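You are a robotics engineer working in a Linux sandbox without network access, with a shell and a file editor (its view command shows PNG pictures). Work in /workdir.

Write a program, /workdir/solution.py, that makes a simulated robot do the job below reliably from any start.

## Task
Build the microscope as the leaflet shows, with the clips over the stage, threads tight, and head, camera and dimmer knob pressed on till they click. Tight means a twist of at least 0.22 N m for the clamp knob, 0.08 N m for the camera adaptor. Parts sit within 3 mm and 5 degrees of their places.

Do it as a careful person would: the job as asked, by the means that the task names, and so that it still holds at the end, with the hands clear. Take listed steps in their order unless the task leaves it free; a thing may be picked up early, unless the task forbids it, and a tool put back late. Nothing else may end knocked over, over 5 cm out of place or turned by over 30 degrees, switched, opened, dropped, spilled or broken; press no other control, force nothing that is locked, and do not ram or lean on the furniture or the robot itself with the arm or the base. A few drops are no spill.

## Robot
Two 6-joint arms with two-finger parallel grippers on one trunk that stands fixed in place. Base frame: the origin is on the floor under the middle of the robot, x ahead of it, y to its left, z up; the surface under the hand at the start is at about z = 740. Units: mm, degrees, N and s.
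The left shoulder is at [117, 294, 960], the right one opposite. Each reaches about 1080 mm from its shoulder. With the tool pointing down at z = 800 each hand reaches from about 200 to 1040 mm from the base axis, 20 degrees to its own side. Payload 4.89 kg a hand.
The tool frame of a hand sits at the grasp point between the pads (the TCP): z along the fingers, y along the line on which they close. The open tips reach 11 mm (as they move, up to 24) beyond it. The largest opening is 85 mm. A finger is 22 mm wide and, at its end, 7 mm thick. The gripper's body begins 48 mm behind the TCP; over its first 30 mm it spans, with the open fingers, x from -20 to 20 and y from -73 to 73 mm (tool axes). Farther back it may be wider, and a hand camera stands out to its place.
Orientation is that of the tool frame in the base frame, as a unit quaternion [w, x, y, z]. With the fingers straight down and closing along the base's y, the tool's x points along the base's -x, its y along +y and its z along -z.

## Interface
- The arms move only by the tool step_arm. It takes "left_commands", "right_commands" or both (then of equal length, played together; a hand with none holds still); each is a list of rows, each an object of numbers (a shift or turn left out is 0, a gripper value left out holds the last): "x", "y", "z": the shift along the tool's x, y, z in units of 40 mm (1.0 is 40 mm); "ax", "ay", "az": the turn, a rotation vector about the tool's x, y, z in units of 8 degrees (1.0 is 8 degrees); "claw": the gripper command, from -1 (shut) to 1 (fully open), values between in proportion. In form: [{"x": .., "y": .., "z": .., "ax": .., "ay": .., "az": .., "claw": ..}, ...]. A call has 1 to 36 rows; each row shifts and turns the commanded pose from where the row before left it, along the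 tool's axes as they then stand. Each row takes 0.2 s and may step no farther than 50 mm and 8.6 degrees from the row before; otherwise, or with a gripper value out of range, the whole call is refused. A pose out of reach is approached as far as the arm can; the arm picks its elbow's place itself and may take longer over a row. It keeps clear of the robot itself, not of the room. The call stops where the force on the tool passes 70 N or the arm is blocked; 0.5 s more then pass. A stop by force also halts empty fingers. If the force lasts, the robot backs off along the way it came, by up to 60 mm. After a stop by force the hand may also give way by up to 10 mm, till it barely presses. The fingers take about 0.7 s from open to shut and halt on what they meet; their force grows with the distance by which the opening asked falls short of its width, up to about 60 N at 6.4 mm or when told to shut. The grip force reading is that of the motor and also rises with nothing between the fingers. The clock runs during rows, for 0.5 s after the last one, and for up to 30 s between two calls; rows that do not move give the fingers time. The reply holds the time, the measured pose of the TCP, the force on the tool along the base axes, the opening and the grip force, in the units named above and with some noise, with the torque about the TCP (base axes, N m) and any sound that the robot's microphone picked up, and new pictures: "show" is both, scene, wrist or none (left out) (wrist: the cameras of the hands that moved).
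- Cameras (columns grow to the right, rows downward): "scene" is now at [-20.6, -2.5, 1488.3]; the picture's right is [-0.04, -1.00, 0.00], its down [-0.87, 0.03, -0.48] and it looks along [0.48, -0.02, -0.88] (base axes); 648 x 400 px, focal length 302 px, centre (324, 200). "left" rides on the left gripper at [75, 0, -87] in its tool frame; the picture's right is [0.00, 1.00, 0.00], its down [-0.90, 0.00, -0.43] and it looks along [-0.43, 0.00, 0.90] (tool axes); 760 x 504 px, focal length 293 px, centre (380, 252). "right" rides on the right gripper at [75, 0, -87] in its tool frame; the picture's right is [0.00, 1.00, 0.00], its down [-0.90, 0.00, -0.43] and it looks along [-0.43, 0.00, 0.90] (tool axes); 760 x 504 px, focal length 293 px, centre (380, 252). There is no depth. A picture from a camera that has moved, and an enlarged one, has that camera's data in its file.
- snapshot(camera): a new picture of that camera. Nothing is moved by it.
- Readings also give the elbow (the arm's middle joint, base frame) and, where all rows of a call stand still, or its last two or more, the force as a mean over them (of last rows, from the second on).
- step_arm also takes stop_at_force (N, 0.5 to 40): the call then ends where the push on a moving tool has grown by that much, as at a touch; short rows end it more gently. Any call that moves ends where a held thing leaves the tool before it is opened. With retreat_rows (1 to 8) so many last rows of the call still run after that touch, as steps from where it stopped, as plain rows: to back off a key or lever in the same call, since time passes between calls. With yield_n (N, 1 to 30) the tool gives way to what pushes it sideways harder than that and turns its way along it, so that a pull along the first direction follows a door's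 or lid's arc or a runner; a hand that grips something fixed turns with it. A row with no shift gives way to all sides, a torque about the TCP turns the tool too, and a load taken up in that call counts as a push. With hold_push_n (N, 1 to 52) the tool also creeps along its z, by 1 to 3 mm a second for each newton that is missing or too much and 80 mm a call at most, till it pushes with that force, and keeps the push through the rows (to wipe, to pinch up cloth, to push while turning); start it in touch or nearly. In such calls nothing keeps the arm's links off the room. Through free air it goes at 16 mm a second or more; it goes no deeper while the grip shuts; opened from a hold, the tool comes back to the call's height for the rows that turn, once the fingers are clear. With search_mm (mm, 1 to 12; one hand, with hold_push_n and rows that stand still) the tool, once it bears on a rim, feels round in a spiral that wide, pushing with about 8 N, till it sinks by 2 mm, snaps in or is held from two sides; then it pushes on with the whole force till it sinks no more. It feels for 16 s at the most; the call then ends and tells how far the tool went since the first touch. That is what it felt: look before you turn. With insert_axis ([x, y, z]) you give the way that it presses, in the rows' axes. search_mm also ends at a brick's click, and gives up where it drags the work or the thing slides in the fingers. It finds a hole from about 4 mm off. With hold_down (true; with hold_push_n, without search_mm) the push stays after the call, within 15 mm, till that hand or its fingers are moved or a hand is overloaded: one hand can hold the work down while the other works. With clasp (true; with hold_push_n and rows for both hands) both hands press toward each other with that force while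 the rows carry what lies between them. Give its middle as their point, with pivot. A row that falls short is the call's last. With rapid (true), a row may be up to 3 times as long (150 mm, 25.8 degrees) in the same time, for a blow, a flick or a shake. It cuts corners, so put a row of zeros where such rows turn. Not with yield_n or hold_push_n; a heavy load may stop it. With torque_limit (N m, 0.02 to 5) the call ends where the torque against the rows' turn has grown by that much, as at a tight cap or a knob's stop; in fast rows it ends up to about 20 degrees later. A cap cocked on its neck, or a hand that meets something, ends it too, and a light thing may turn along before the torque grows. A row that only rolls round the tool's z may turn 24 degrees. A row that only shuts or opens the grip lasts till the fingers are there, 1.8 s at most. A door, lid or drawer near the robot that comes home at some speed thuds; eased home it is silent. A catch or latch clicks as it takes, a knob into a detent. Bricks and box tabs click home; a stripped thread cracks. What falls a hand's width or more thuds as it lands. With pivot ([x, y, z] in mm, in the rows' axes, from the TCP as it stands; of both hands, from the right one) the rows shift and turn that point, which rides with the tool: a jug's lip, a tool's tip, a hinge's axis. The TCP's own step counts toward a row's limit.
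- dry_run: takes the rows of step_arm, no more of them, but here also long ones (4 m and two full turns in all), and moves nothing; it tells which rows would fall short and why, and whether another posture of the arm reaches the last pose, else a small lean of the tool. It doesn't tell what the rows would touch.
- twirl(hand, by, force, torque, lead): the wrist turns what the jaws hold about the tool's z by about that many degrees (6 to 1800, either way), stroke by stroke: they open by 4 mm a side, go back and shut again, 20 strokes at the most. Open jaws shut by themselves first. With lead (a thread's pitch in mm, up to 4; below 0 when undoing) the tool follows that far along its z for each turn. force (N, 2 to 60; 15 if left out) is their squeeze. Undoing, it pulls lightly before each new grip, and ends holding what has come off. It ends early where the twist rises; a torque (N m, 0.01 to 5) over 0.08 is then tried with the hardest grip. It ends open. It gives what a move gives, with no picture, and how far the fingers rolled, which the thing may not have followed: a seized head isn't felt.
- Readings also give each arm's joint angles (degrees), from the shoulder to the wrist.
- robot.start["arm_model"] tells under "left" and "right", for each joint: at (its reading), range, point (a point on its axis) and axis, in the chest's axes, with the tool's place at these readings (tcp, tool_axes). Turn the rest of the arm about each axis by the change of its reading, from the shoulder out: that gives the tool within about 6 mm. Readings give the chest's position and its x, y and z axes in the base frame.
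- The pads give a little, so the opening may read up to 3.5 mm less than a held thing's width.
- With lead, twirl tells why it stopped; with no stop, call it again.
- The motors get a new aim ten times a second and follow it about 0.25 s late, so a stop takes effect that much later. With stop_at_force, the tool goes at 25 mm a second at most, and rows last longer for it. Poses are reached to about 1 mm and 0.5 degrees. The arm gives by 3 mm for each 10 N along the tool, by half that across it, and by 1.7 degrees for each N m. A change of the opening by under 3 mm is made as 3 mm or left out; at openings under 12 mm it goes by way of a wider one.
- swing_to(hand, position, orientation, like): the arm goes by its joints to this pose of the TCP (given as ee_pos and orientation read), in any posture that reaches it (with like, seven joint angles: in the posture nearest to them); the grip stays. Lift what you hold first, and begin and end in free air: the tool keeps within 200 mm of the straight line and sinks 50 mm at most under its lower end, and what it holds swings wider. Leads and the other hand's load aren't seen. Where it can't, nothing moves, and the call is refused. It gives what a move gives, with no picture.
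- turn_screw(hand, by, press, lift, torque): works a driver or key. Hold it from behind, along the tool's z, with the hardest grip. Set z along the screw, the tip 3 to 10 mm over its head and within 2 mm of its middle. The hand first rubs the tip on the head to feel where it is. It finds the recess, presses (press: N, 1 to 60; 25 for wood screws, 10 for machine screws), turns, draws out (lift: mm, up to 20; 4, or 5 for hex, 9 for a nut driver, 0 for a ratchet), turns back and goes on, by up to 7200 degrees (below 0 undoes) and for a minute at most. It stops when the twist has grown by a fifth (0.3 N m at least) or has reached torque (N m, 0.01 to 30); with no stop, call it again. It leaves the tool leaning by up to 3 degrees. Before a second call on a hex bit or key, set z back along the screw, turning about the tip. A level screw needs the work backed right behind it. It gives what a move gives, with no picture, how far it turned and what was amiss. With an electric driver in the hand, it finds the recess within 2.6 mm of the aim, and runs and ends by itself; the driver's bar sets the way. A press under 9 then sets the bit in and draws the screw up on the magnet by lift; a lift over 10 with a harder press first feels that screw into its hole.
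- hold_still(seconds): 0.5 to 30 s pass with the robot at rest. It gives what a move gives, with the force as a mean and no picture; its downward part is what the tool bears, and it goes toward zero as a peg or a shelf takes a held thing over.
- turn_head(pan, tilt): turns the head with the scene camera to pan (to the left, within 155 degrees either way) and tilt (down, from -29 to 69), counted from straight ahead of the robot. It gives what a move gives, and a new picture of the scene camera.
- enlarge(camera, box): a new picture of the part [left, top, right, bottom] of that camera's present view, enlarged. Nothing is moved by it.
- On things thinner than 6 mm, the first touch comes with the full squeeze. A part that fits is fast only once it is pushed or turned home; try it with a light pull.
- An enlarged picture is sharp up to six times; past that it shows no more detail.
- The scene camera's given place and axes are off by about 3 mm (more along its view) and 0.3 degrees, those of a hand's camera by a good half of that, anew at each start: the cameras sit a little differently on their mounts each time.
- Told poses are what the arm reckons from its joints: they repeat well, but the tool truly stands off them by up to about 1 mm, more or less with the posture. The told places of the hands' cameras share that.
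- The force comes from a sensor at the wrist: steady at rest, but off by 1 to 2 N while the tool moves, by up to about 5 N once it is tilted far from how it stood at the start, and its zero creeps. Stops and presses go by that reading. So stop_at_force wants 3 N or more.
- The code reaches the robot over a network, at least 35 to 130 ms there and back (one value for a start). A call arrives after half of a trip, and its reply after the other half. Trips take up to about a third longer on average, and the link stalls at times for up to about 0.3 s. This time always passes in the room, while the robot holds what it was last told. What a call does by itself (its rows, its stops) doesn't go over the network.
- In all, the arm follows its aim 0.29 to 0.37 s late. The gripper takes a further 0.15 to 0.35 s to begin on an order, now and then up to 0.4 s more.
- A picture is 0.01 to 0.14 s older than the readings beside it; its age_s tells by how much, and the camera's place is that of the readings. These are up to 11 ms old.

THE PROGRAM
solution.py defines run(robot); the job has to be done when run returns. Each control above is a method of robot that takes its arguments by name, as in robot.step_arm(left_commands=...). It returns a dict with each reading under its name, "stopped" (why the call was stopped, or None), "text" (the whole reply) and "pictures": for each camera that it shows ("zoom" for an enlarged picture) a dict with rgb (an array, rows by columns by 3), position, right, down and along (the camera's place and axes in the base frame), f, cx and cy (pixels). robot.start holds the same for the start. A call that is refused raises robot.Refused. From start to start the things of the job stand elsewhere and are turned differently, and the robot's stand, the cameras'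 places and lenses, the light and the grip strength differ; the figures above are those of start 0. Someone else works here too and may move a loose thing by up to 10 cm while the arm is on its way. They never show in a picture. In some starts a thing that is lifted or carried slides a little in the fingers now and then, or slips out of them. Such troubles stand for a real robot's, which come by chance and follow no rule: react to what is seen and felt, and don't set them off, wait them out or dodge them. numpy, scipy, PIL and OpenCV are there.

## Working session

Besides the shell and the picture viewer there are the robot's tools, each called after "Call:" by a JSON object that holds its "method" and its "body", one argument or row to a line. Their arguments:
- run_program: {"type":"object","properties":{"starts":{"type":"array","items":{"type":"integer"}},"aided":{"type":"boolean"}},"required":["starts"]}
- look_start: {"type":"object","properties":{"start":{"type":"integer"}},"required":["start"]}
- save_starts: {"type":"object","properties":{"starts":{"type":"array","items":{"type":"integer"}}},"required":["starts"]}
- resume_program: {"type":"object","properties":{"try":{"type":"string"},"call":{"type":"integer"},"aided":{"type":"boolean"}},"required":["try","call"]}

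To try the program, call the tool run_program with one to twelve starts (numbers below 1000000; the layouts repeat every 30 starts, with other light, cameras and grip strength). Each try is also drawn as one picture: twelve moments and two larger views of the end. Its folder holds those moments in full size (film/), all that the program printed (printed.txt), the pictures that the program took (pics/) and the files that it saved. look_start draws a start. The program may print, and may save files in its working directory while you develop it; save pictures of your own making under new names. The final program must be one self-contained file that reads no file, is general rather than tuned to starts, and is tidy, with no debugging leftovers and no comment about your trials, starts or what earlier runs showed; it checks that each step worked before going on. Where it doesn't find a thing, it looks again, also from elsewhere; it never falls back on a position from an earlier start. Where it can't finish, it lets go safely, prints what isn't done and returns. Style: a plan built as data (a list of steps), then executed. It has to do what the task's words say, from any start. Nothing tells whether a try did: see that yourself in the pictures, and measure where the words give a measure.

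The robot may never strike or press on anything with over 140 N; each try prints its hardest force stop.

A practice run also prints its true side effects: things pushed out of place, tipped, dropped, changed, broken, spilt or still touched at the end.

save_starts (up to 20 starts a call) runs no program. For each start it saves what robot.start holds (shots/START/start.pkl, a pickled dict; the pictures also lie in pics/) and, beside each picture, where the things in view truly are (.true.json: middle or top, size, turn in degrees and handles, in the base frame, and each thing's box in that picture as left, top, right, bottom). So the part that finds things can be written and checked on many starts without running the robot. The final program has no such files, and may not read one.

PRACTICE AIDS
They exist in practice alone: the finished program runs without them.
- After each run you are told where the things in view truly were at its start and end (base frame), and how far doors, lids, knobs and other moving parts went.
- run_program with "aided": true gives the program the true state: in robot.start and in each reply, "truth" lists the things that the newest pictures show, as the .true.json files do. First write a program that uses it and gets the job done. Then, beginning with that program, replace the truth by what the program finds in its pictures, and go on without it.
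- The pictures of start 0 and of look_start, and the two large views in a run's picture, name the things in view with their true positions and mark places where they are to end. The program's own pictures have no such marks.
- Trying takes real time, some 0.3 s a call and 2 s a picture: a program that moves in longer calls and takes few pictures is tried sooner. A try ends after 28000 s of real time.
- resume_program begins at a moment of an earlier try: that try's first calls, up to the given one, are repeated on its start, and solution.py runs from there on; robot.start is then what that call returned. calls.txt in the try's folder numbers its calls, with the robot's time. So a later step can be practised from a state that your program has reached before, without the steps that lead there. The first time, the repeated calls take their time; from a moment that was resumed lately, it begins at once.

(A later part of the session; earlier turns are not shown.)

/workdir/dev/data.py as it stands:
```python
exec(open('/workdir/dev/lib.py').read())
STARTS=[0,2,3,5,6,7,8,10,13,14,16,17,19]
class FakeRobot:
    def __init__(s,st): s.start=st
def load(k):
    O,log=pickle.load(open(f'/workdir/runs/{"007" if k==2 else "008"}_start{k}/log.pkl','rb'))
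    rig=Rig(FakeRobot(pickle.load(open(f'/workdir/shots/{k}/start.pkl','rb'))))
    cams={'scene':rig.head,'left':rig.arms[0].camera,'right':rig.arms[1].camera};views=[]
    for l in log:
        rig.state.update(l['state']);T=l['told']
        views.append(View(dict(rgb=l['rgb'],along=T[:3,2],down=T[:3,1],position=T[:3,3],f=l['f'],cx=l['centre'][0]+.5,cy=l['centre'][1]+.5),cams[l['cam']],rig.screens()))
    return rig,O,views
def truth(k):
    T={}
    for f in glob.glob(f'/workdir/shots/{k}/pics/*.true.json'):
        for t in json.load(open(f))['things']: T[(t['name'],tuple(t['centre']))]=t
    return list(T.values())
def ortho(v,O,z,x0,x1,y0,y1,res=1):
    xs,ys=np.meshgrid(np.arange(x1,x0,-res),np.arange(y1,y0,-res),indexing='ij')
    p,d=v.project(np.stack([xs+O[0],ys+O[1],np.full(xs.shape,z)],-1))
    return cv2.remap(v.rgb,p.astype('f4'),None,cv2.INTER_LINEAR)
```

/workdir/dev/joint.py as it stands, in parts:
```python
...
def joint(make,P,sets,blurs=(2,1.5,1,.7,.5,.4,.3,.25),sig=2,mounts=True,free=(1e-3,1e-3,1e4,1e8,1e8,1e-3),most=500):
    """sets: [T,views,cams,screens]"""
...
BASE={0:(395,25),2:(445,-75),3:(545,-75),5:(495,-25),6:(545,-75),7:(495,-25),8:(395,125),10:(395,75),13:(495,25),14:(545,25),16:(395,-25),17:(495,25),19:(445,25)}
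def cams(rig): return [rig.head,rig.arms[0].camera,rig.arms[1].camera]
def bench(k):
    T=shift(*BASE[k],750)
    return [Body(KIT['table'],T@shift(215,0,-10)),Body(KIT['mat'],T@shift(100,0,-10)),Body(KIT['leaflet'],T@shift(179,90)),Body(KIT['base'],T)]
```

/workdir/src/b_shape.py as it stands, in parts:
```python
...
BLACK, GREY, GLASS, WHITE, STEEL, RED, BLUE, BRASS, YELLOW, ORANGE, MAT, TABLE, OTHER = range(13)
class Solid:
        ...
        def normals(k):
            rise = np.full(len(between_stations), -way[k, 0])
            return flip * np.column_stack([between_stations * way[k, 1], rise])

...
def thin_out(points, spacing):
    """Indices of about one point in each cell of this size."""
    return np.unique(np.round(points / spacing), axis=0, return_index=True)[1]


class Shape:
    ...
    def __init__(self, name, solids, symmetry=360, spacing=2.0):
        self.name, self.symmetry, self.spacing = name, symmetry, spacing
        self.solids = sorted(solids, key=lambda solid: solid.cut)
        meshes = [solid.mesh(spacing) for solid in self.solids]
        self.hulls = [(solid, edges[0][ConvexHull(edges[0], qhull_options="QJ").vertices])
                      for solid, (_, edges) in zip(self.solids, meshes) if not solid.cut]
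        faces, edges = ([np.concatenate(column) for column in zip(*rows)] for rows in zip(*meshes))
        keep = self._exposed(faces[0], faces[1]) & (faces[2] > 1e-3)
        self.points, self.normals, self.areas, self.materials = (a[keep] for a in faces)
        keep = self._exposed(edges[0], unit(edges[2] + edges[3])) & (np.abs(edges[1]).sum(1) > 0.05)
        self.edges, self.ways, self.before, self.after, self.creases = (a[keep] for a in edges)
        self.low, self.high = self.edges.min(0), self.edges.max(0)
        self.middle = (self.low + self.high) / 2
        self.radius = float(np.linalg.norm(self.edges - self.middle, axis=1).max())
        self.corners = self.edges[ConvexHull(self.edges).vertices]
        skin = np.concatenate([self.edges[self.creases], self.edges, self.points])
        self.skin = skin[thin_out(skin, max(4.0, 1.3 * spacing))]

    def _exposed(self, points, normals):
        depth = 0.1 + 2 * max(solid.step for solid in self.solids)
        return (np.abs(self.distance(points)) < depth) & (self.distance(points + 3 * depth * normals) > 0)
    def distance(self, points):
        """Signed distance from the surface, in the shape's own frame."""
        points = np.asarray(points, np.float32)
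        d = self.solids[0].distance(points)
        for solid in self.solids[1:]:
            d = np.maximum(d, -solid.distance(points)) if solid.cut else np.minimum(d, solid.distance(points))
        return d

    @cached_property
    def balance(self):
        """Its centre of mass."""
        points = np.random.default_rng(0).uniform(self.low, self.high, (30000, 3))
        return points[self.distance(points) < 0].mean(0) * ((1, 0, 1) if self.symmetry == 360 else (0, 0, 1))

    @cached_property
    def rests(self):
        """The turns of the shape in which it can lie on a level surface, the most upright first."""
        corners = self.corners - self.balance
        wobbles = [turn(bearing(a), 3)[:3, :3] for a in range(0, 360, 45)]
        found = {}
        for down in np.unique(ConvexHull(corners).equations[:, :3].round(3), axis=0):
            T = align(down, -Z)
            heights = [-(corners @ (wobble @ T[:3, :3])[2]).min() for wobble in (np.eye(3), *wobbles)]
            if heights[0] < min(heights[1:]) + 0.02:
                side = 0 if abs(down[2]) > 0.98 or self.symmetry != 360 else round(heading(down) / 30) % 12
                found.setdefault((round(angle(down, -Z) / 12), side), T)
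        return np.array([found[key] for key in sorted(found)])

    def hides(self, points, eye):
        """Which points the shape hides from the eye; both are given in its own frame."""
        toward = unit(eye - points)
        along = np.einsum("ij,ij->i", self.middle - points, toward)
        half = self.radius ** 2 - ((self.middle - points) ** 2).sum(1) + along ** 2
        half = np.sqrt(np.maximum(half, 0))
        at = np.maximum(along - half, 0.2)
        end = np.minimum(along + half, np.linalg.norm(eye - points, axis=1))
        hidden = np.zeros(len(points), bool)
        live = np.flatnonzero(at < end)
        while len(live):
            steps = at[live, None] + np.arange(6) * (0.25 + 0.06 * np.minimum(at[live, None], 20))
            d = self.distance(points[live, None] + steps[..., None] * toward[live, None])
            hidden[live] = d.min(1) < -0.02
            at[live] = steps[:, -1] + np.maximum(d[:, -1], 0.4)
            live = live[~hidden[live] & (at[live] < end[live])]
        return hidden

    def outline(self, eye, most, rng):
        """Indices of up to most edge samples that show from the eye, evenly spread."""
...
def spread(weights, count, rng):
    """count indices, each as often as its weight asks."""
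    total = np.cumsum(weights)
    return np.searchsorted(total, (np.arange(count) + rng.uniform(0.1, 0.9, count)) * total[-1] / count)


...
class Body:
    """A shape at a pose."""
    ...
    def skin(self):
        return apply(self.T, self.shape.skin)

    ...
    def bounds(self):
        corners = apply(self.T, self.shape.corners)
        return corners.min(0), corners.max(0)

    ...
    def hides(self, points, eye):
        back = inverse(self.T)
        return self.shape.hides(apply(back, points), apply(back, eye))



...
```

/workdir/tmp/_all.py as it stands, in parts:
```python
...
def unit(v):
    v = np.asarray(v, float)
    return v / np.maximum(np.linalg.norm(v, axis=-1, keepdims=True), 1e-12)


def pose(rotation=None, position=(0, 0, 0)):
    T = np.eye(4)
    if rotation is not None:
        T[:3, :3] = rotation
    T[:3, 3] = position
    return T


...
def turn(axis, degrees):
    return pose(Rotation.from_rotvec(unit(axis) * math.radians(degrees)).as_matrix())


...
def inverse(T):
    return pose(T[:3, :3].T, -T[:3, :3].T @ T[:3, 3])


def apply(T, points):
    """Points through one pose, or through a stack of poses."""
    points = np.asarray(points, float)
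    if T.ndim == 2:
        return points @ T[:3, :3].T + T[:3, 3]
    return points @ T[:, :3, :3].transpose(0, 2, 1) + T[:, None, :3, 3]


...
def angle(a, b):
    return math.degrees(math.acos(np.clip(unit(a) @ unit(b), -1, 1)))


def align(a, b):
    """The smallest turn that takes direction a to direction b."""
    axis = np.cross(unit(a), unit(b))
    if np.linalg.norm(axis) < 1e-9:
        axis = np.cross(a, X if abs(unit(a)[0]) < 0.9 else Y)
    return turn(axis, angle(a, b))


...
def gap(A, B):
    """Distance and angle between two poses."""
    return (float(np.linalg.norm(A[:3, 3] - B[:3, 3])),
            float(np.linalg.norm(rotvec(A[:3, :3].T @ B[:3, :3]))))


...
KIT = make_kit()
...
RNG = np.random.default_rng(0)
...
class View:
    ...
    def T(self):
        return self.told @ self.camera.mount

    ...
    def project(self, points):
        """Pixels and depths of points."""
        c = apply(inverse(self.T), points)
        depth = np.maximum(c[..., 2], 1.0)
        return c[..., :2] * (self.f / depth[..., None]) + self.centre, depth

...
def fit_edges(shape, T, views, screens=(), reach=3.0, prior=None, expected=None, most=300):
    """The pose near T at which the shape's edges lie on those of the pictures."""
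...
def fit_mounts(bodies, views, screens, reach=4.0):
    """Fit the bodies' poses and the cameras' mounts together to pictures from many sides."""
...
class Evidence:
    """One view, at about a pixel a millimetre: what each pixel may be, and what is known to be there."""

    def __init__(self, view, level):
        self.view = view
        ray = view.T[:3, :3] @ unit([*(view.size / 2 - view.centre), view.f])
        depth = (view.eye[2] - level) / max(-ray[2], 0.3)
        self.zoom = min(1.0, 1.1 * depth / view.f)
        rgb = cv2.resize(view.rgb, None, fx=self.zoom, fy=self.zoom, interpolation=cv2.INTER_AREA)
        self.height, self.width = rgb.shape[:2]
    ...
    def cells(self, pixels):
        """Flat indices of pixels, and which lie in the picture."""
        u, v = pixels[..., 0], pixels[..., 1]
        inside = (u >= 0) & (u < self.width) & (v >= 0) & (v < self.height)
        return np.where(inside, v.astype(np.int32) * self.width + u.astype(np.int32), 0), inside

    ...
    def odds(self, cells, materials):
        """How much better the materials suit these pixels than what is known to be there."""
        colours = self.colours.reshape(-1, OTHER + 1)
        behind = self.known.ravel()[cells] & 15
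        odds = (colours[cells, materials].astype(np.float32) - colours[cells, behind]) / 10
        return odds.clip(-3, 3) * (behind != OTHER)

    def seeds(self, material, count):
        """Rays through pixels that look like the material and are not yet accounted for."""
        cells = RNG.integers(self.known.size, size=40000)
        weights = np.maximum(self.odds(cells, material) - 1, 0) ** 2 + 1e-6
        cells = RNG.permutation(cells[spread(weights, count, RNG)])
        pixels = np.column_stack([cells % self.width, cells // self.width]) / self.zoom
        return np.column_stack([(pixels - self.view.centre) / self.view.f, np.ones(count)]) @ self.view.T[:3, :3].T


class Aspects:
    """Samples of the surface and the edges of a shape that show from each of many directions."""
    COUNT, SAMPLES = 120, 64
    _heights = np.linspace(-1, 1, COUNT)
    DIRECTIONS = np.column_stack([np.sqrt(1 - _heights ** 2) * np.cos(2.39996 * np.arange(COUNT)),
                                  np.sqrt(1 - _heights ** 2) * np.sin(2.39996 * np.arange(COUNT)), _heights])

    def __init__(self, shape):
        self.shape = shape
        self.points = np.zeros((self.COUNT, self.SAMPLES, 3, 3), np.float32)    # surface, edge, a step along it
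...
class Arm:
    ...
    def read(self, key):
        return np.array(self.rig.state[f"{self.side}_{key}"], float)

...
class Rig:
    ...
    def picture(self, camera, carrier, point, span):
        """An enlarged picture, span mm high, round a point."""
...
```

View /workdir/tmp/a.png

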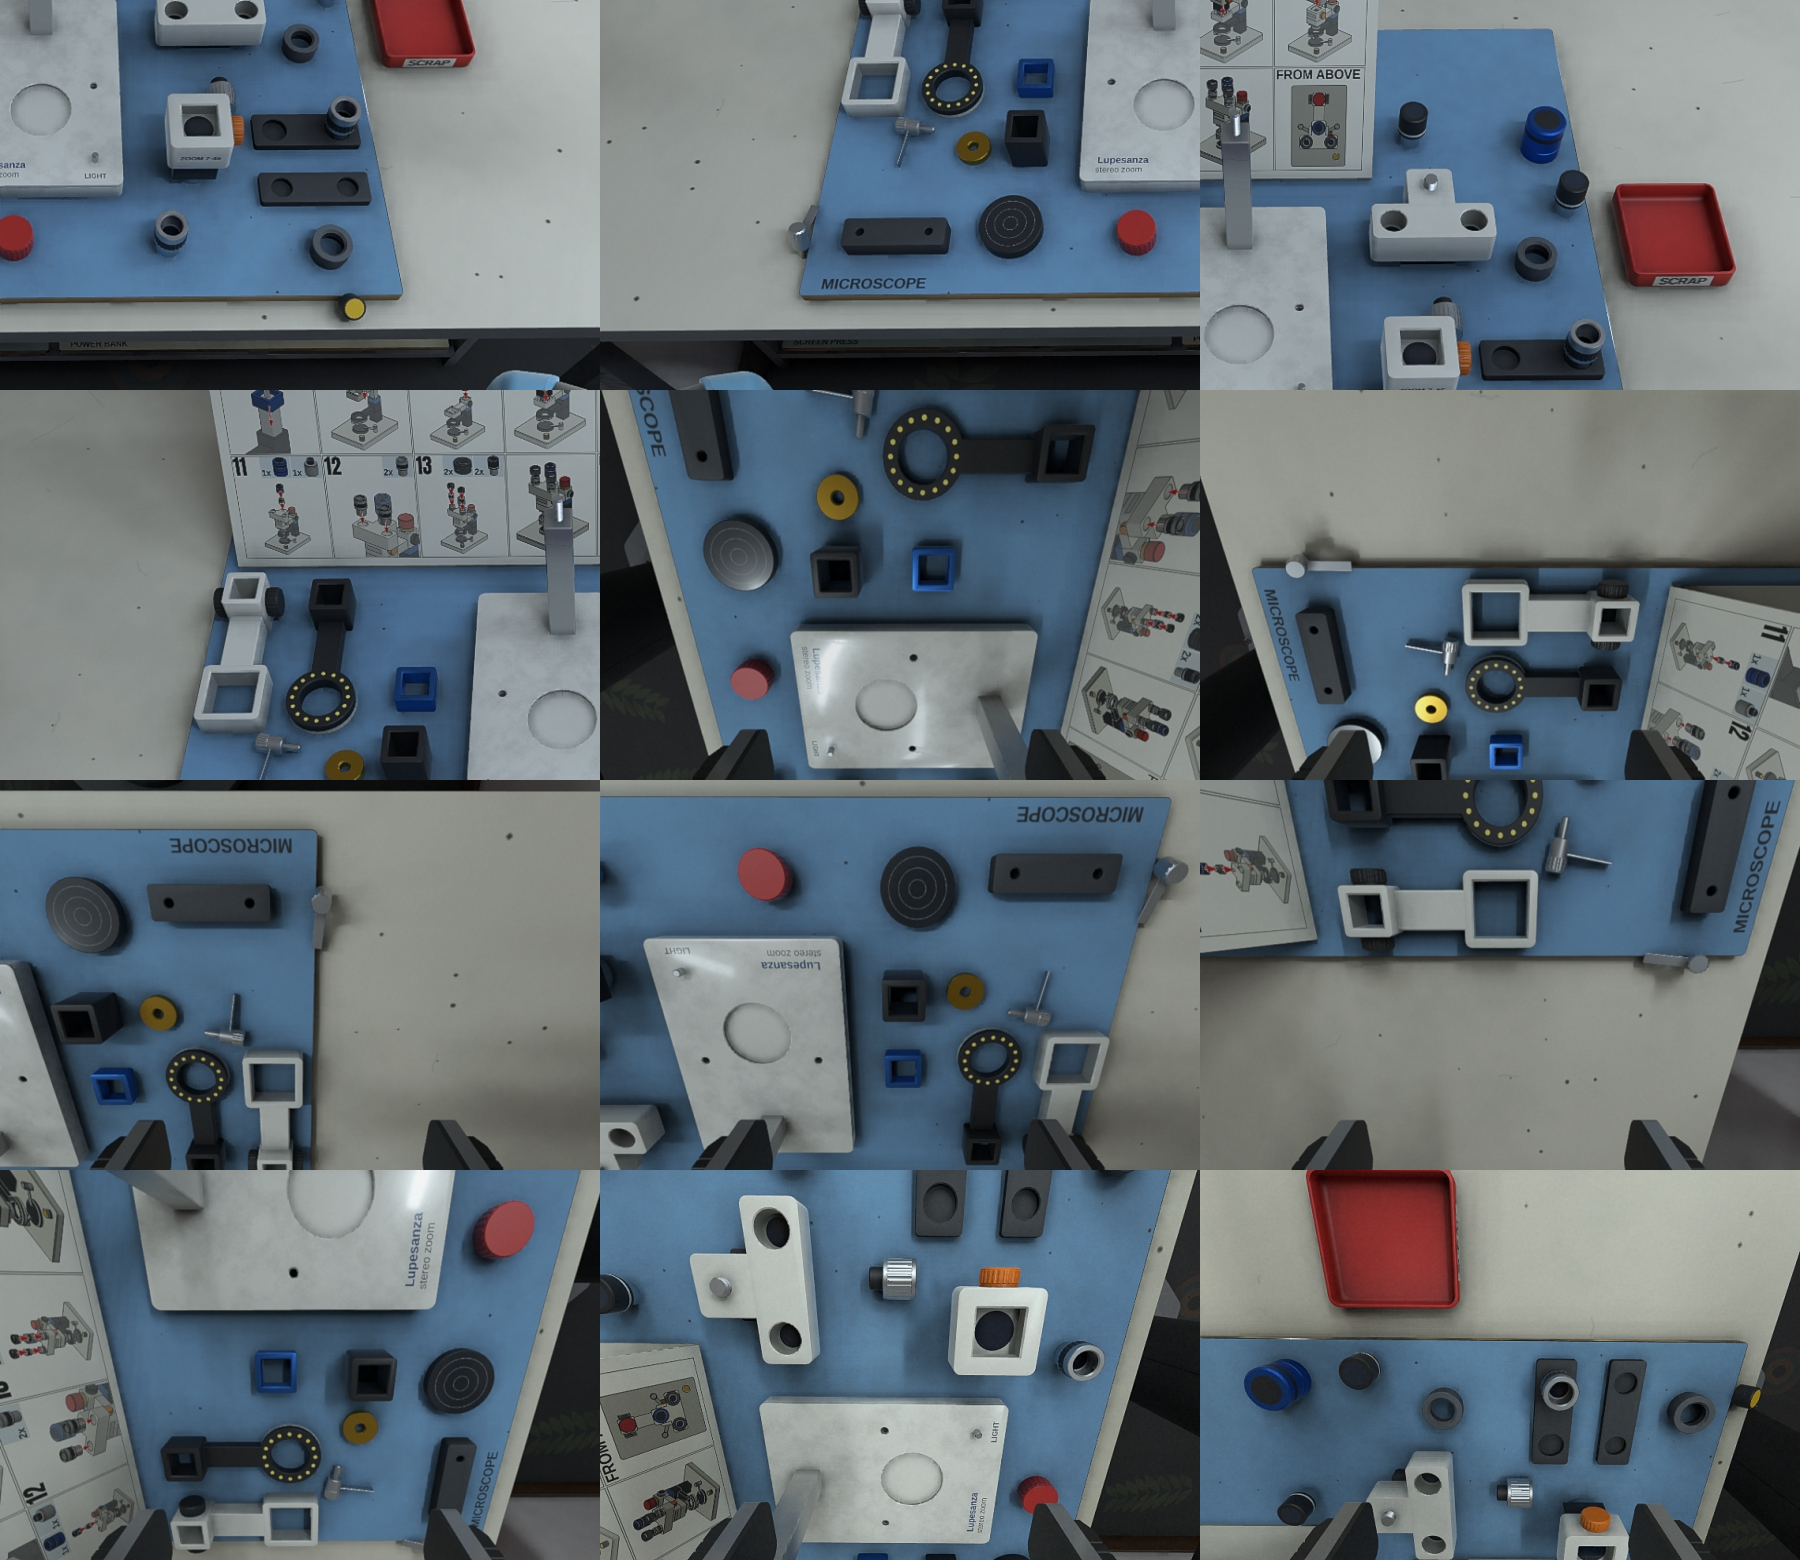

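```bash
cd /workdir && cat > src/f_find.py <<'E'


# ---------------------------------------------------------------------------
# Finding things: guessed poses are scored against colours and edges in many pictures
# ---------------------------------------------------------------------------

# The looks of the materials beside the mat's: material, share, then the mean and the spread of
# log brightness, log red / green, log blue / green and log roughness.
LOOKS = np.array([
    (0, 1, 0, 0, 0, 0, 1, 1, 1, 1)])

FAR = 1 << 24
EDGE_BINS = 8


def mat_coloured(tones):
    r, g, b = np.moveaxis(tones, -1, 0)
    return (b - r > 0.25) & (b - r < 0.9) & (g - r > 0.1) & (b - g < 0.4) & (b > 4)


class Evidence:
    """One view, at about a pixel a millimetre: what each pixel may be, and what is known to be there."""

    def __init__(self, view, level):
        self.view = view
        ray = view.T[:3, :3] @ unit([*(view.size / 2 - view.centre), view.f])
        depth = (view.eye[2] - level) / max(-ray[2], 0.3)
        self.zoom = float(np.clip(1.2 * depth / view.f, 0.2, 1.0))
        rgb = cv2.resize(view.rgb, None, fx=self.zoom, fy=self.zoom, interpolation=cv2.INTER_AREA)
        self.height, self.width = rgb.shape[:2]
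        self.covers = {}
        self.assume([])
        self.screened = self.known < FAR
        self.tones = cv2.GaussianBlur(np.log(rgb.astype(np.float32) + 12), (0, 0), 0.6)
        self._read_edges()
        self._read_colours()

    def _read_edges(self):
        dx, dy = (cv2.Sobel(self.tones, cv2.CV_32F, *order, scale=1 / 8) for order in ((1, 0), (0, 1)))
        xx, xy, yy = (cv2.GaussianBlur((a * b).mean(2), (0, 0), 0.6) for a, b in ((dx, dx), (dx, dy), (dy, dy)))
        self.slope = np.sqrt(xx + yy)
        self.grain = 0.012 + 1.5 * float(np.percentile(self.slope, 30))
        ridge = np.clip(5 * self.slope / (cv2.dilate(self.slope, np.ones((3, 3))) + 1e-6) - 3.2, 0, 1)
        self.edges = np.zeros((self.height, self.width, EDGE_BINS), np.int8)
        for k in range(EDGE_BINS):
            twice = 2 * math.pi * k / EDGE_BINS
            across = np.maximum((yy - xx) * math.cos(twice) - 2 * xy * math.sin(twice) - 0.65 * (xx + yy), 0)
            strength = cv2.GaussianBlur(ridge * across / (across + 0.5 * self.grain ** 2), (0, 0), 1.1)
            self.edges[..., k] = 20 * (np.minimum(2.2 * strength, 1.3) - 0.35 - cv2.blur(strength, (15, 15)))

    def features(self):
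        mat = mat_coloured(self.tones) & ~self.screened
        camera = self.view.camera
        if mat.mean() > 0.1 or camera.tint is None:
            camera.tint = np.median(self.tones[mat if mat.any() else ~mat], axis=0)
        r, g, b = np.moveaxis(self.tones - camera.tint, -1, 0)
        return np.stack([(r + g + b) / 3, r - g, b - g, np.log(1 + self.slope / self.grain)], -1)

    def _read_colours(self):
        features = np.ascontiguousarray(np.moveaxis(self.features(), -1, 0))
        likelihood = np.full((OTHER + 1, self.height, self.width), 0.004, np.float32)
        for material, share, *look in LOOKS:
            mean, width = np.array(look, np.float32).reshape(2, 4)
            near = 1 / (1 + sum(((f - m) / w) ** 2 for f, m, w in zip(features, mean, width)) / 8)
            likelihood[int(material)] += float(share / (30 * width.prod())) * (near * near * near) ** 2
        self.colours = (10 * np.log(likelihood)).astype(np.int8).reshape(OTHER + 1, -1)

    def pixels(self, points):
        pixels, depth = self.view.project(points)
        return (pixels + 0.5) * self.zoom, depth

    def cells(self, pixels):
        """Flat indices of pixels, and which lie in the picture."""
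        u, v = pixels[..., 0], pixels[..., 1]
        inside = (u >= 0) & (u < self.width) & (v >= 0) & (v < self.height)
        return np.where(inside, v.astype(np.int32) * self.width + u.astype(np.int32), 0), inside

    def _silhouette(self, body):
        covered = np.zeros((self.height, self.width), np.uint8)
        for _, hull in body.shape.hulls:
            corners = apply(inverse(self.view.T) @ body.T, hull)
            ahead, behind = corners[corners[:, 2] >= 5], corners[corners[:, 2] < 5]
            if len(ahead):
                cuts = ahead[:, None] + (behind - ahead[:, None]) * (
                    (5 - ahead[:, None, 2:]) / (behind[:, 2:] - ahead[:, None, 2:]))
                pixels = self.pixels(apply(self.view.T, np.concatenate([ahead, cuts.reshape(-1, 3)])))[0]
                cv2.fillConvexPoly(covered, cv2.convexHull(pixels.clip(-3e4, 3e4).astype(np.int32)), 1)
        return covered

    def _cover(self, body):
        """The cells that a thing covers, its depth and material there, and the cells on its edges."""
        shape, material = body.shape, int(body.shape.materials[0])
        none = np.zeros(0, np.int32)
        if material == OTHER:
            return np.flatnonzero(cv2.dilate(self._silhouette(body), np.ones((7, 7)))).astype(np.int32), OTHER, none
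        if shape.spacing > 3:
            cells, values = np.flatnonzero(self._silhouette(body)), FAR + material
        else:
            pixels, depth = self.pixels(apply(body.T, shape.points))
            cells, inside = self.cells(pixels)
            if not inside.any():
                return none, 0, none
            layer = np.full(self.height * self.width, FAR, np.float32)
            np.minimum.at(layer, cells[inside], (16 * depth.round() + shape.materials)[inside])
            width = int(1.2 * shape.spacing * self.zoom * self.view.f / depth.mean()) // 2 * 2 + 3
            layer = cv2.erode(layer.reshape(self.height, -1), np.ones((width, width))).ravel()
            cells = np.flatnonzero(layer < FAR)
            values = layer[cells].astype(np.int32)
        chosen = shape.outline(apply(inverse(body.T), self.view.eye), int(10 * shape.radius), RNG)
        ends = [self.pixels(apply(body.T, shape.edges[chosen] + side * shape.ways[chosen]))[0] for side in (-0.7, 0.7)]
        used = cv2.polylines(np.zeros((self.height, self.width), np.uint8),
                             np.stack(ends, 1).clip(-3e4, 3e4).astype(np.int32), False, 1, 4 if shape.spacing < 3 else 7)
        return cells.astype(np.int32), values, np.flatnonzero(used).astype(np.int32)

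    def assume(self, bodies):
        """Take these things as known: they account for the colours and edges where they are."""
        self.known = np.full(self.height * self.width, FAR + OTHER, np.int32).reshape(self.height, -1)
        self.used = np.zeros(self.known.size, bool)
        known = self.known.ravel()
        for body in [*self.view.screens, *bodies]:
            key = (body.shape, body.T.tobytes())
            if key not in self.covers:
                self.covers[key] = self._cover(body)
            cells, values, edges = self.covers[key]
            known[cells] = np.minimum(known[cells], values)
            self.used[edges] = True

    def odds(self, cells, materials):
        """How much better the materials suit these pixels than what is known to be there."""
        behind = self.known.ravel()[cells] & 15
        odds = (self.colours[materials, cells].astype(np.float32) - self.colours[behind, cells]) / 10
        return odds.clip(-3, 3) * (behind != OTHER)

    def seeds(self, material, count):
        """Rays through pixels that look like the material and are not yet accounted for."""
        cells = RNG.integers(self.known.size, size=40000)
        weights = np.maximum(self.odds(cells, material) - 1, 0) ** 2 + 1e-6
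        cells = RNG.permutation(cells[spread(weights, count, RNG)])
        pixels = np.column_stack([cells % self.width, cells // self.width]) / self.zoom
        return np.column_stack([(pixels - self.view.centre) / self.view.f, np.ones(count)]) @ self.view.T[:3, :3].T

    def judge(self, aspects, poses, samples):
        """For each pose: how much of the shape shows, and how well its colours and its edges agree."""
        view, marks = self.view, np.zeros((len(poses), 3), np.float32)
        middles = poses[:, :3, :3] @ aspects.shape.middle + poses[:, :3, 3]
        pixels, depth = view.project(middles)
        near = np.flatnonzero(view.inside(pixels, -0.5 * aspects.shape.radius * view.f / depth[:, None]) & (depth > 20))
        if not len(near):
            return marks
        toward = unit(view.eye - middles[near])
        index = aspects.nearest((toward[:, None] @ poses[near, :3, :3])[:, 0])
        lens = np.array([[view.f, 0, view.centre[0] + 0.5], [0, view.f, view.centre[1] + 0.5], [0, 0, 1 / self.zoom]])
        P = (self.zoom * lens @ inverse(view.T)[:3] @ poses[near]).astype(np.float32)
        seen = P[:, :, :3] @ aspects.points[index, :, :, :samples].reshape(len(near), 3, -1) + P[:, :, 3:]
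        u, v, depth = seen.reshape(len(near), 3, 3, samples).transpose(1, 2, 0, 3)
        depth = np.maximum(depth, 1)
        u, v = u / depth, v / depth
        cells, shown = self.cells(np.stack([u[:2], v[:2]], -1))
        shown &= (self.known.ravel()[cells] >> 4) > depth[:2] - 6
        bins = np.round(np.arctan2(v[2] - v[1], u[2] - u[1]) * (EDGE_BINS / math.pi)).astype(np.int32) % EDGE_BINS
        edges = self.edges.reshape(-1, EDGE_BINS)[cells[1], bins]
        edges = np.where(self.used[cells[1]], np.minimum(edges, 0), edges)
        marks[near, 0] = shown[0].mean(1)
        marks[near, 1] = (self.odds(cells[0], aspects.materials[index, :samples]) * shown[0]).mean(1) * aspects.area[index]
        marks[near, 2] = (edges * shown[1]).mean(1) / 20 * aspects.length[index]
        return marks


class Aspects:
    """Samples of the surface and the edges of a shape that show from each of many directions."""
    COUNT, SAMPLES = 160, 80
    _heights = np.linspace(-1, 1, COUNT)
    DIRECTIONS = np.column_stack([np.sqrt(1 - _heights ** 2) * np.cos(2.39996 * np.arange(COUNT)),
                                  np.sqrt(1 - _heights ** 2) * np.sin(2.39996 * np.arange(COUNT)), _heights])

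    def __init__(self, shape):
        self.shape = shape
        self.points = np.zeros((self.COUNT, 3, 3, self.SAMPLES), np.float32)    # xyz of surface, edge, a step along it
        self.materials = np.zeros((self.COUNT, self.SAMPLES), np.int8)
        self.area, self.length = np.zeros((2, self.COUNT))

    def nearest(self, directions):
        index = np.argmax(directions @ self.DIRECTIONS.T, axis=1)
        for k in np.unique(index[self.area[index] == 0]):
            self._sample(k)
        return index

    def _sample(self, k):
        shape, toward = self.shape, self.DIRECTIONS[k]
        eye = shape.middle + (300 + 2 * shape.radius) * toward
        areas = shape.areas * np.maximum(shape.normals @ toward, 0)
        chosen = spread(areas, 2 * self.SAMPLES, RNG)
        seen = ~shape.hides(shape.points[chosen] + 0.3 * shape.normals[chosen], eye)
        faces = RNG.permutation(chosen[seen][spread(np.ones(seen.sum()), self.SAMPLES, RNG)])
        edges = RNG.permutation(np.resize(shape.outline(eye, self.SAMPLES, RNG), self.SAMPLES))
        self.points[k] = np.stack([shape.points[faces], shape.edges[edges],
                                   shape.edges[edges] + unit(shape.ways[edges])]).transpose(2, 0, 1)
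        self.materials[k] = shape.materials[faces]
        self.area[k] = areas.sum() * seen.mean()
        self.length[k] = 2 * shape.radius + 4 * math.sqrt(self.area[k])


aspects_of = cache(Aspects)


class Ground:
    """The heights of the tops that things can lie on."""
    CELLS, CELL = 900, 2.0

    def __init__(self, bodies):
        tops = [body for body in bodies if body.shape.materials[0] != OTHER]
        self.level = min(body.bounds[1][2] for body in tops)
        self.heights = np.full((self.CELLS, self.CELLS), self.level, np.float32)
        for body in tops:
            for _, hull in body.shape.hulls:
                corners = apply(body.T, hull)
                if corners[:, 2].max() < self.level + 40:
                    covered = cv2.fillConvexPoly(np.zeros(self.heights.shape, np.uint8),
                                                 cv2.convexHull(np.stack(self._cells(corners)[::-1], 1)), 1)
                    covered = cv2.erode(covered, np.ones((3, 3))) > 0
                    self.heights[covered] = np.maximum(self.heights[covered], corners[:, 2].max())

    def _cells(self, points):
        return tuple((points[..., k] / self.CELL + self.CELLS / 2).astype(np.int32).clip(0, self.CELLS - 1)
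                     for k in (0, 1))

    def under(self, points):
        return self.heights[self._cells(points)]

    def float_of(self, shape, poses):
        """How high above the ground the shape is at each pose."""
        points = apply(poses.astype(np.float32), shape.feet)
        return (points[..., 2] - self.under(points)).min(1)


@dataclass
class Guess:
    body: Body
    score: float
    merit: float        # the score for each view that shows it, against what a clear one gives
    views: float


class Search:
    """Looks for shapes in a set of views."""
    EDGE_WORTH = 22.0       # square millimetres of colour that a millimetre of edge is worth

    def __init__(self, views, furniture):
        self.ground = Ground(furniture)
        self.evidence = [Evidence(view, self.ground.level) for view in views]
        self.assume(furniture)

    def assume(self, bodies):
        for evidence in self.evidence:
            evidence.assume(bodies)

    def marks(self, shape, poses, samples=Aspects.SAMPLES):
        shown, colour, edges = sum(evidence.judge(aspects_of(shape), poses, samples) for evidence in self.evidence).T
        return colour + self.EDGE_WORTH * edges, shown

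    def rate(self, body):
        score, shown = (float(v[0]) for v in self.marks(body.shape, body.T[None]))
        aspects = aspects_of(body.shape)
        index = aspects.nearest(body.T[2:3, :3])[0]
        clear = 3 * aspects.area[index] + 0.8 * self.EDGE_WORTH * aspects.length[index]
        return Guess(body, score, score / (clear * max(shown, 0.5)), shown)

    def _proposals(self, shape, count):
        """Poses at rest that put a part of the shape on pixels of that part's colour."""
        rests = shape.rests
        chosen = np.where(RNG.random(count) < 0.35, 0, RNG.integers(len(rests), size=count))
        poses = rests[chosen]
        spins = Rotation.from_rotvec(RNG.uniform(0, 2 * math.pi, (count, 1)) * Z)
        tilts = Rotation.from_rotvec(RNG.normal(0, 0.3, (count, 3)) * (RNG.random((count, 1)) < 0.2))
        poses[:, :3, :3] = (tilts * spins).as_matrix() @ poses[:, :3, :3]
        aspects = aspects_of(shape)
        index = aspects.nearest(poses[:, 2, :3])
        sample = RNG.integers(aspects.SAMPLES, size=count)
        offsets = (poses[:, :3, :3] @ aspects.points[index, :, 0, sample, None])[..., 0]
        heights = self.ground.level + 8 + offsets[:, 2] - (poses[:, 2, :3] @ shape.feet.T).min(1)
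        materials, views = aspects.materials[index, sample], RNG.integers(len(self.evidence), size=count)
        for material, k in set(zip(materials, views)):
            these, eye = (materials == material) & (views == k), self.evidence[k].view.eye
            rays = self.evidence[k].seeds(material, these.sum())
            poses[these, :3, 3] = eye + rays * ((heights[these] - eye[2]) / rays[:, 2])[:, None] - offsets[these]
        poses[:, 2, 3] -= self.ground.float_of(shape, poses)
        return poses

    def _vary(self, shape, poses, reach):
        """Poses near these: shifted, spun, rolled or tipped, and again about on the ground."""
        count = len(poses)
        size = reach * RNG.choice([0.3, 0.6, 1.2], (count, 1))
        kind = RNG.random((count, 4))
        turns = RNG.normal(size=(count, 3)) * np.column_stack([kind[:, 0] < 0.3, kind[:, 0] < 0.3, kind[:, 1] < 0.6])
        turns += RNG.normal(size=(count, 1)) * poses[:, :3, 2] * (kind[:, 2:3] < 0.2)
        R = Rotation.from_rotvec(1.5 * turns * size / shape.radius).as_matrix()
        middles = poses[:, :3, :3] @ shape.middle + poses[:, :3, 3]
        varied = poses.copy()
        varied[:, :3, :3] = R @ poses[:, :3, :3]
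        varied[:, :3, 3] = middles + 0.7 * size * RNG.normal(size=(count, 3)) - varied[:, :3, :3] @ shape.middle
        afloat = self.ground.float_of(shape, varied)
        varied[:, 2, 3] -= np.where(kind[:, 3] < 0.6, afloat, np.minimum(afloat + 4, 0))
        return varied

    def _distinct(self, shape, poses, scores, count):
        """The best poses, few at any one place."""
        middles = poses[:, :3, :3] @ shape.middle + poses[:, :3, 3]
        scores, chosen = scores.astype(float), []
        for _ in range(count):
            best = int(np.argmax(scores))
            chosen.append(best)
            near = np.linalg.norm(middles - middles[best], axis=1) < 0.6 * shape.radius
            alike = near & (poses[:, :3, 2] @ poses[best, :3, 2] > 0.8) & (
                (shape.symmetry != 360) | (poses[:, :3, 0] @ poses[best, :3, 0] > 0.7))
            scores[near] -= 0.12 * np.abs(scores[near])
            scores[alike] = -1e12
        return poses[chosen]

    def climb(self, shape, poses, reaches, brood=14, samples=Aspects.SAMPLES):
        for reach in reaches:
            broods = self._vary(shape, np.repeat(poses, brood, 0), reach).reshape(len(poses), brood, 4, 4)
            broods[:, 0] = poses
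            flat = broods.reshape(-1, 4, 4)
            scores = self.marks(shape, flat, samples)[0]
            scores -= 0.015 * np.abs(scores) * np.maximum(self.ground.float_of(shape, flat) - 1, 0)
            scores = scores.reshape(len(poses), brood)
            poses = broods[np.arange(len(poses)), scores.argmax(1)]
        return poses, scores.max(1)

    def guesses(self, shape, count=3000, near=None, within=150.0):
        """Where the shape may be, the likeliest first."""
        poses = self._proposals(shape, count)
        if near is not None:
            poses = poses[np.argsort(np.linalg.norm(poses[:, :2, 3] - near[:2], axis=1) > within, kind="stable")]
            poses = poses[:count // 2]
        stride = 0.2 * shape.radius + 2
        poses, scores = self.climb(shape, self._distinct(shape, poses, self.marks(shape, poses, 16)[0], 48),
                                   np.geomspace(stride, 0.5 * stride, 4), 12, 24)
        poses, scores = self.climb(shape, self._distinct(shape, poses, scores, 14), np.geomspace(0.7 * stride, 2, 6), 16, 48)
        poses, scores = self.climb(shape, self._distinct(shape, poses, scores, 5), np.geomspace(3, 0.8, 8), 20)
        return [self.rate(Body(shape, poses[k])) for k in np.argsort(-scores)]
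E
python - <<'E'
import re
s=open('/workdir/src/b_shape.py').read()
s=s.replace("""        self.skin = skin[thin_out(skin, max(4.0, 1.3 * spacing))]
""","""        self.skin = skin[thin_out(skin, max(4.0, 1.3 * spacing))]
        feet = np.concatenate([self.corners, self.edges[self.creases]])
        self.feet = feet[thin_out(feet, 2 + self.radius / 6)].astype(np.float32)
""")
old=s[s.index("    @cached_property\n    def rests"):s.index("    def hides(self, points, eye):")]
new='''    @cached_property
    def rests(self):
        """The turns of the shape in which it can lie on a level surface, the most upright first."""
        corners = self.corners - self.balance
        downs = ConvexHull(corners).equations
        downs = downs[np.argsort(-downs[:, 3])]
        found = []
        for down, height in zip(downs[:, :3], -downs[:, 3]):
            alike = [abs(angle(down, Z) - angle(other, Z)) if self.symmetry == 0 else angle(down, other)
                     for other in found]
            if min(alike, default=90) > 20 and (corners @ down).max() < height + 0.01 and (
                    downs[:, :3] @ (down * height) + downs[:, 3]).max() < 0.02:
                found.append(down)
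        return np.array([align(down, -Z) for down in sorted(found, key=lambda down: down[2])])

'''
s=s.replace(old,new)
open('/workdir/src/b_shape.py','w').write(s)
E
cat > dev/t.py <<'E'
exec(open('/workdir/dev/joint.py').read())
for n,s in KIT.items():
    if s.spacing<=3: print(n,len(s.feet),[round(angle(T[2,:3],Z)) for T in s.rests])
print(truth(13)[:3])
E
python dev/t.py
```

```text
base 75 [0, 90, 90, 90, 101, 113, 113, 117, 117, 141]
dimmer knob 64 [0, 90, 180]
stage plate 64 [0, 90, 180]
stage clip 55 [0, 31, 89, 89, 89, 89, 90, 157, 160, 180]
long spacer 52 [0, 90, 90, 90, 90, 131, 131, 131, 131, 180]
ring light 63 [0, 90, 90, 90, 172]
short spacer 100 [0, 68, 68, 68, 68, 90, 90, 90, 90, 112, 112, 112, 112, 180]
focus arm 67 [0, 90, 90, 90, 90, 90, 90, 171]
column washer 96 [0, 90, 180]
clamp knob 64 [0, 90, 180]
zoom body 60 [0, 65, 75, 75, 77, 77, 77, 129, 130, 130, 130, 180]
head 63 [0, 22, 68, 90, 90, 90, 90, 90, 90, 90, 90, 170]
camera adaptor 64 [0, 90, 180]
camera 104 [0, 90, 135, 180]
eye tube 84 [0, 90, 180]
eyepiece 80 [0, 90, 180]
eye cup 108 [0, 90, 180]
clip rack 33 [0, 90, 90, 90, 90, 180]
tube rack 61 [0, 90, 90, 90, 90, 180]
eyepiece rack 45 [0, 90, 90, 90, 90, 180]
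head rack 44 [0, 90, 90, 90, 90, 180]
scrap tray 65 [0, 90, 90, 90, 90, 180]
[{'name': 'stage plate', 'centre': [380.0, 160.0, 756.0], 'size': [56.0, 56.0, 12.0], 'yaw': -90.0, 'tilt': 0, 'foot_top_z': [750.0, 762.0]}, {'name': 'stage clip', 'centre': [381.0, 343.0, 753.0], 'size': [14.0, 47.0, 36.0], 'yaw': -95.0, 'tilt': 18, 'foot_top_z': [728.0, 778.0]}, {'name': 'stage clip', 'centre': [465.0, 262.0, 756.0], 'size': [14.0, 47.0, 36.0], 'yaw': -10.0, 'tilt': 90, 'foot_top_z': [747.0, 764.0], 'box': [399, 33, 435, 89]}]
```

```bash
cd /workdir && python - <<'E'
s=open('/workdir/src/b_shape.py').read()
old=s[s.index("    @cached_property\n    def rests"):s.index("    def hides(self, points, eye):")]
new='''    @cached_property
    def rests(self):
        """Turns in which the shape comes to lie when it is dropped on a level surface."""
        rng, corners = np.random.default_rng(0), (self.corners - self.balance).astype(np.float32)
        downs = unit(rng.normal(size=(100, 3)))
        for wobble in np.geomspace(0.25, 0.004, 30):
            tries = unit(downs[:, None] + wobble * rng.normal(size=(100, 8, 3)) * (np.arange(8) > 0)[:, None])
            downs = tries[np.arange(100), (tries.astype(np.float32) @ corners.T).max(2).argmin(1)]
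        return np.array([align(down, -Z) for down in downs])

'''
s=s.replace(old,new)
open('/workdir/src/b_shape.py','w').write(s)
s=open('/workdir/src/f_find.py').read()
s=s.replace("""        rests = shape.rests
        chosen = np.where(RNG.random(count) < 0.35, 0, RNG.integers(len(rests), size=count))
        poses = rests[chosen]
""","""        poses = RNG.choice(shape.rests, count)
        poses[RNG.random(count) < 0.4] = np.eye(4)
""")
open('/workdir/src/f_find.py','w').write(s)
E
cat > dev/t.py <<'E'
exec(open('/workdir/dev/joint.py').read())
import collections
t=time.time()
for n,s in KIT.items():
    if s.spacing<=3: print(n,sorted(collections.Counter([round(angle(T[2,:3],Z)/3)*3 for T in s.rests]).items()))
print(time.time()-t)
E
python dev/t.py
cat > dev/prep.py <<'E'
# calibrate survey data once: mounts + base pose + upright truth bodies -> tmp/prep.pkl
exec(open('/workdir/dev/joint.py').read())
out={}
for k in STARTS:
    rig,O,V=load(k);B=bench(k);t=time.time()
    bodies=[B[3]]
    for th in truth(k):
        if th['tilt']<2 and th['name']!='stage clip':
            s=KIT[th['name']];yaw=th['yaw']+(90 if th['name']=='zoom body' else 90)
            if th['name']=='zoom body': yaw=th['yaw']-90
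            T=turn(Z,yaw);T[:3,3]=np.array(th['centre'])-apply(T,s.middle)
            if not any(b.shape is s and np.linalg.norm(b.middle-th['centre'])<8 for b in bodies): bodies.append(Body(s,T))
    sup=fit_mounts(bodies[:1],V[1:],bodies[1:],8)
    d=bodies[0].T[:3,3]-[*BASE[k],750]
    res=[]
    for b in bodies[1:]:
        f=fit_edges(b.shape,b.T,V[1:],[o for o in bodies if o is not b],3,most=80);res.append((b.shape.name[:7],round(gap(f.T,b.T)[0],1),round(f.support,2)));b.T=f.T
    print(k,round(sup,2),d,round(time.time()-t),[r for r in res if r[1]>2 or r[2]<.4],flush=True)
    out[k]=([c.mount for c in cams(rig)],[(b.shape.name,b.T) for b in bodies])
pickle.dump(out,open('/workdir/tmp/prep.pkl','wb'))
E
python dev/prep.py
```

```text
base [(0, 39), (18, 1), (39, 1), (48, 1), (90, 3), (102, 5), (117, 34), (141, 16)]
dimmer knob [(0, 16), (90, 63), (180, 21)]
stage plate [(0, 49), (90, 1), (180, 50)]
stage clip [(42, 1), (90, 91), (180, 8)]
long spacer [(0, 12), (90, 75), (180, 13)]
ring light [(0, 28), (3, 2), (6, 1), (12, 1), (42, 2), (48, 1), (81, 1), (84, 1), (90, 21), (93, 1), (99, 1), (114, 1), (120, 1), (153, 1), (165, 2), (168, 1), (171, 34)]
short spacer [(0, 35), (9, 2), (90, 27), (180, 36)]
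focus arm [(0, 30), (3, 1), (9, 1), (12, 1), (15, 1), (18, 1), (24, 2), (54, 1), (57, 1), (84, 1), (90, 20), (162, 1), (165, 2), (171, 37)]
column washer [(0, 49), (90, 2), (180, 49)]
clamp knob [(0, 22), (90, 51), (180, 27)]
zoom body [(0, 1), (66, 13), (75, 4), (78, 66), (87, 1), (180, 15)]
head [(0, 29), (21, 11), (36, 1), (63, 1), (90, 22), (135, 1), (171, 34), (174, 1)]
camera adaptor [(0, 12), (90, 88)]
camera [(0, 12), (90, 73), (180, 15)]
eye tube [(0, 9), (90, 88), (180, 3)]
eyepiece [(0, 2), (90, 92), (180, 6)]
eye cup [(0, 20), (90, 46), (180, 34)]
clip rack [(0, 28), (3, 1), (18, 2), (24, 1), (27, 1), (33, 1), (57, 1), (75, 1), (78, 1), (84, 1), (90, 31), (99, 2), (123, 1), (150, 2), (162, 1), (180, 25)]
tube rack [(0, 38), (3, 1), (6, 1), (30, 1), (36, 1), (39, 3), (42, 1), (60, 1), (75, 2), (78, 1), (87, 1), (90, 1), (111, 1), (114, 1), (120, 1), (126, 1), (129, 1), (135, 2), (138, 1), (150, 2), (165, 1), (168, 1), (171, 1), (177, 1), (180, 34)]
eyepiece rack [(0, 34), (3, 1), (6, 1), (12, 3), (15, 1), (39, 4), (42, 1), (45, 1), (60, 1), (75, 1), (78, 1), (87, 2), (90, 1), (96, 1), (111, 2), (114, 1), (126, 2), (129, 1), (132, 1), (135, 2), (138, 1), (159, 1), (162, 1), (168, 2), (174, 1), (177, 1), (180, 31)]
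head rack [(0, 46), (18, 1), (39, 1), (42, 1), (90, 9), (171, 1), (180, 41)]
scrap tray [(0, 52), (3, 1), (15, 1), (18, 1), (27, 1), (33, 1), (78, 1), (90, 2), (171, 1), (174, 1), (180, 38)]
0.39253783226013184
0 0.56 [-0.16  0.44  1.49] 5 [('short s', 3.3, 0.26), ('ring li', 1.7, 0.32), ('focus a', 3.2, 0.38), ('zoom bo', 7.6, 0.2), ('eyepiec', 2.7, 0.43), ('eye tub', 0.6, 0.39), ('eyepiec', 2.5, 0.41)]
2 0.62 [-0.18  0.91 -0.86] 5 [('short s', 1.2, 0.35), ('zoom bo', 2.4, 0.23), ('eye tub', 2.4, 0.36), ('eye tub', 2.7, 0.35)]
3 0.56 [1.07 1.56 1.61] 4 [('stage p', 2.7, 0.49), ('long sp', 2.2, 0.34), ('short s', 2.8, 0.27), ('ring li', 2.9, 0.34), ('column ', 2.3, 0.34), ('zoom bo', 1.9, 0.2), ('eye tub', 2.7, 0.36), ('eyepiec', 3.7, 0.43), ('eye tub', 2.3, 0.38), ('eye cup', 2.8, 0.36), ('dimmer ', 2.8, 0.43)]
5 0.57 [-0.47 -0.92  0.55] 5 [('long sp', 1.5, 0.37), ('short s', 1.6, 0.32), ('ring li', 1.7, 0.31), ('focus a', 1.2, 0.36), ('column ', 0.9, 0.31), ('zoom bo', 6.0, 0.21), ('eye tub', 1.2, 0.37), ('eyepiec', 1.7, 0.37), ('eye tub', 1.3, 0.37), ('eyepiec', 1.7, 0.39)]
6 0.59 [-0.55  1.51 -0.76] 5 [('long sp', 4.7, 0.32), ('short s', 1.3, 0.34), ('ring li', 2.3, 0.29), ('focus a', 2.0, 0.36), ('column ', 1.7, 0.31), ('zoom bo', 6.6, 0.2), ('eye tub', 2.0, 0.38), ('eye tub', 2.1, 0.39)]
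7 0.58 [-0.74 -0.66 -2.83] 5 [('stage p', 2.9, 0.48), ('long sp', 2.6, 0.41), ('ring li', 2.5, 0.36), ('focus a', 2.9, 0.45), ('column ', 3.2, 0.34), ('zoom bo', 5.1, 0.23), ('eye tub', 3.4, 0.37), ('eye cup', 2.3, 0.39), ('eye tub', 3.4, 0.39), ('eye cup', 2.1, 0.34)]
8 0.51 [ 0.66 -1.22  1.16] 5 [('long sp', 2.5, 0.39), ('short s', 1.6, 0.3), ('ring li', 2.6, 0.39), ('column ', 2.2, 0.33), ('zoom bo', 2.3, 0.2), ('eye tub', 0.8, 0.34), ('eyepiec', 2.6, 0.36), ('eye tub', 2.2, 0.33), ('eyepiec', 2.5, 0.4), ('eye cup', 1.5, 0.37)]
10 0.55 [0.06 0.5  0.49] 5 [('short s', 1.5, 0.38), ('ring li', 1.9, 0.38), ('focus a', 2.2, 0.5), ('column ', 1.5, 0.35), ('zoom bo', 1.5, 0.2), ('eye tub', 0.9, 0.34), ('eye cup', 0.8, 0.28), ('eyepiec', 2.7, 0.39), ('eye cup', 1.5, 0.33)]
13 0.62 [-0.41 -1.1   0.03] 5 [('short s', 0.8, 0.37), ('column ', 0.8, 0.39), ('zoom bo', 3.2, 0.25), ('eyepiec', 3.0, 0.45), ('eyepiec', 2.5, 0.42)]
14 0.54 [-1.54 -0.41 -0.16] 5 [('short s', 0.6, 0.33), ('column ', 1.4, 0.34), ('zoom bo', 3.3, 0.2), ('eye tub', 2.7, 0.37), ('eye cup', 2.6, 0.4), ('eyepiec', 3.6, 0.41), ('dimmer ', 2.1, 0.39)]
16 0.55 [ 0.73  0.83 -0.01] 5 [('short s', 1.3, 0.32), ('ring li', 1.9, 0.34), ('column ', 1.0, 0.38), ('zoom bo', 1.8, 0.19), ('eye tub', 1.3, 0.37), ('eyepiec', 2.4, 0.4), ('eye cup', 0.7, 0.37), ('eye tub', 1.3, 0.39), ('eyepiec', 2.4, 0.36)]
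17 0.57 [ 0.95  0.73 -3.53] 5 [('stage p', 2.9, 0.48), ('long sp', 3.2, 0.45), ('short s', 3.1, 0.32), ('ring li', 3.0, 0.38), ('focus a', 2.3, 0.45), ('column ', 2.9, 0.34), ('zoom bo', 4.5, 0.22), ('eye tub', 3.5, 0.34), ('eyepiec', 2.8, 0.39), ('eye tub', 4.5, 0.38), ('eyepiec', 3.1, 0.44), ('dimmer ', 2.7, 0.49)]
19 0.55 [-0.88  1.54 -0.31] 5 [('long sp', 3.3, 0.35), ('short s', 1.5, 0.3), ('ring li', 2.1, 0.33), ('column ', 1.3, 0.32), ('zoom bo', 6.9, 0.22), ('eye tub', 1.9, 0.39), ('eyepiec', 2.9, 0.51), ('eye tub', 2.4, 0.41), ('eye cup', 2.1, 0.39), ('dimmer ', 2.4, 0.42)]
```

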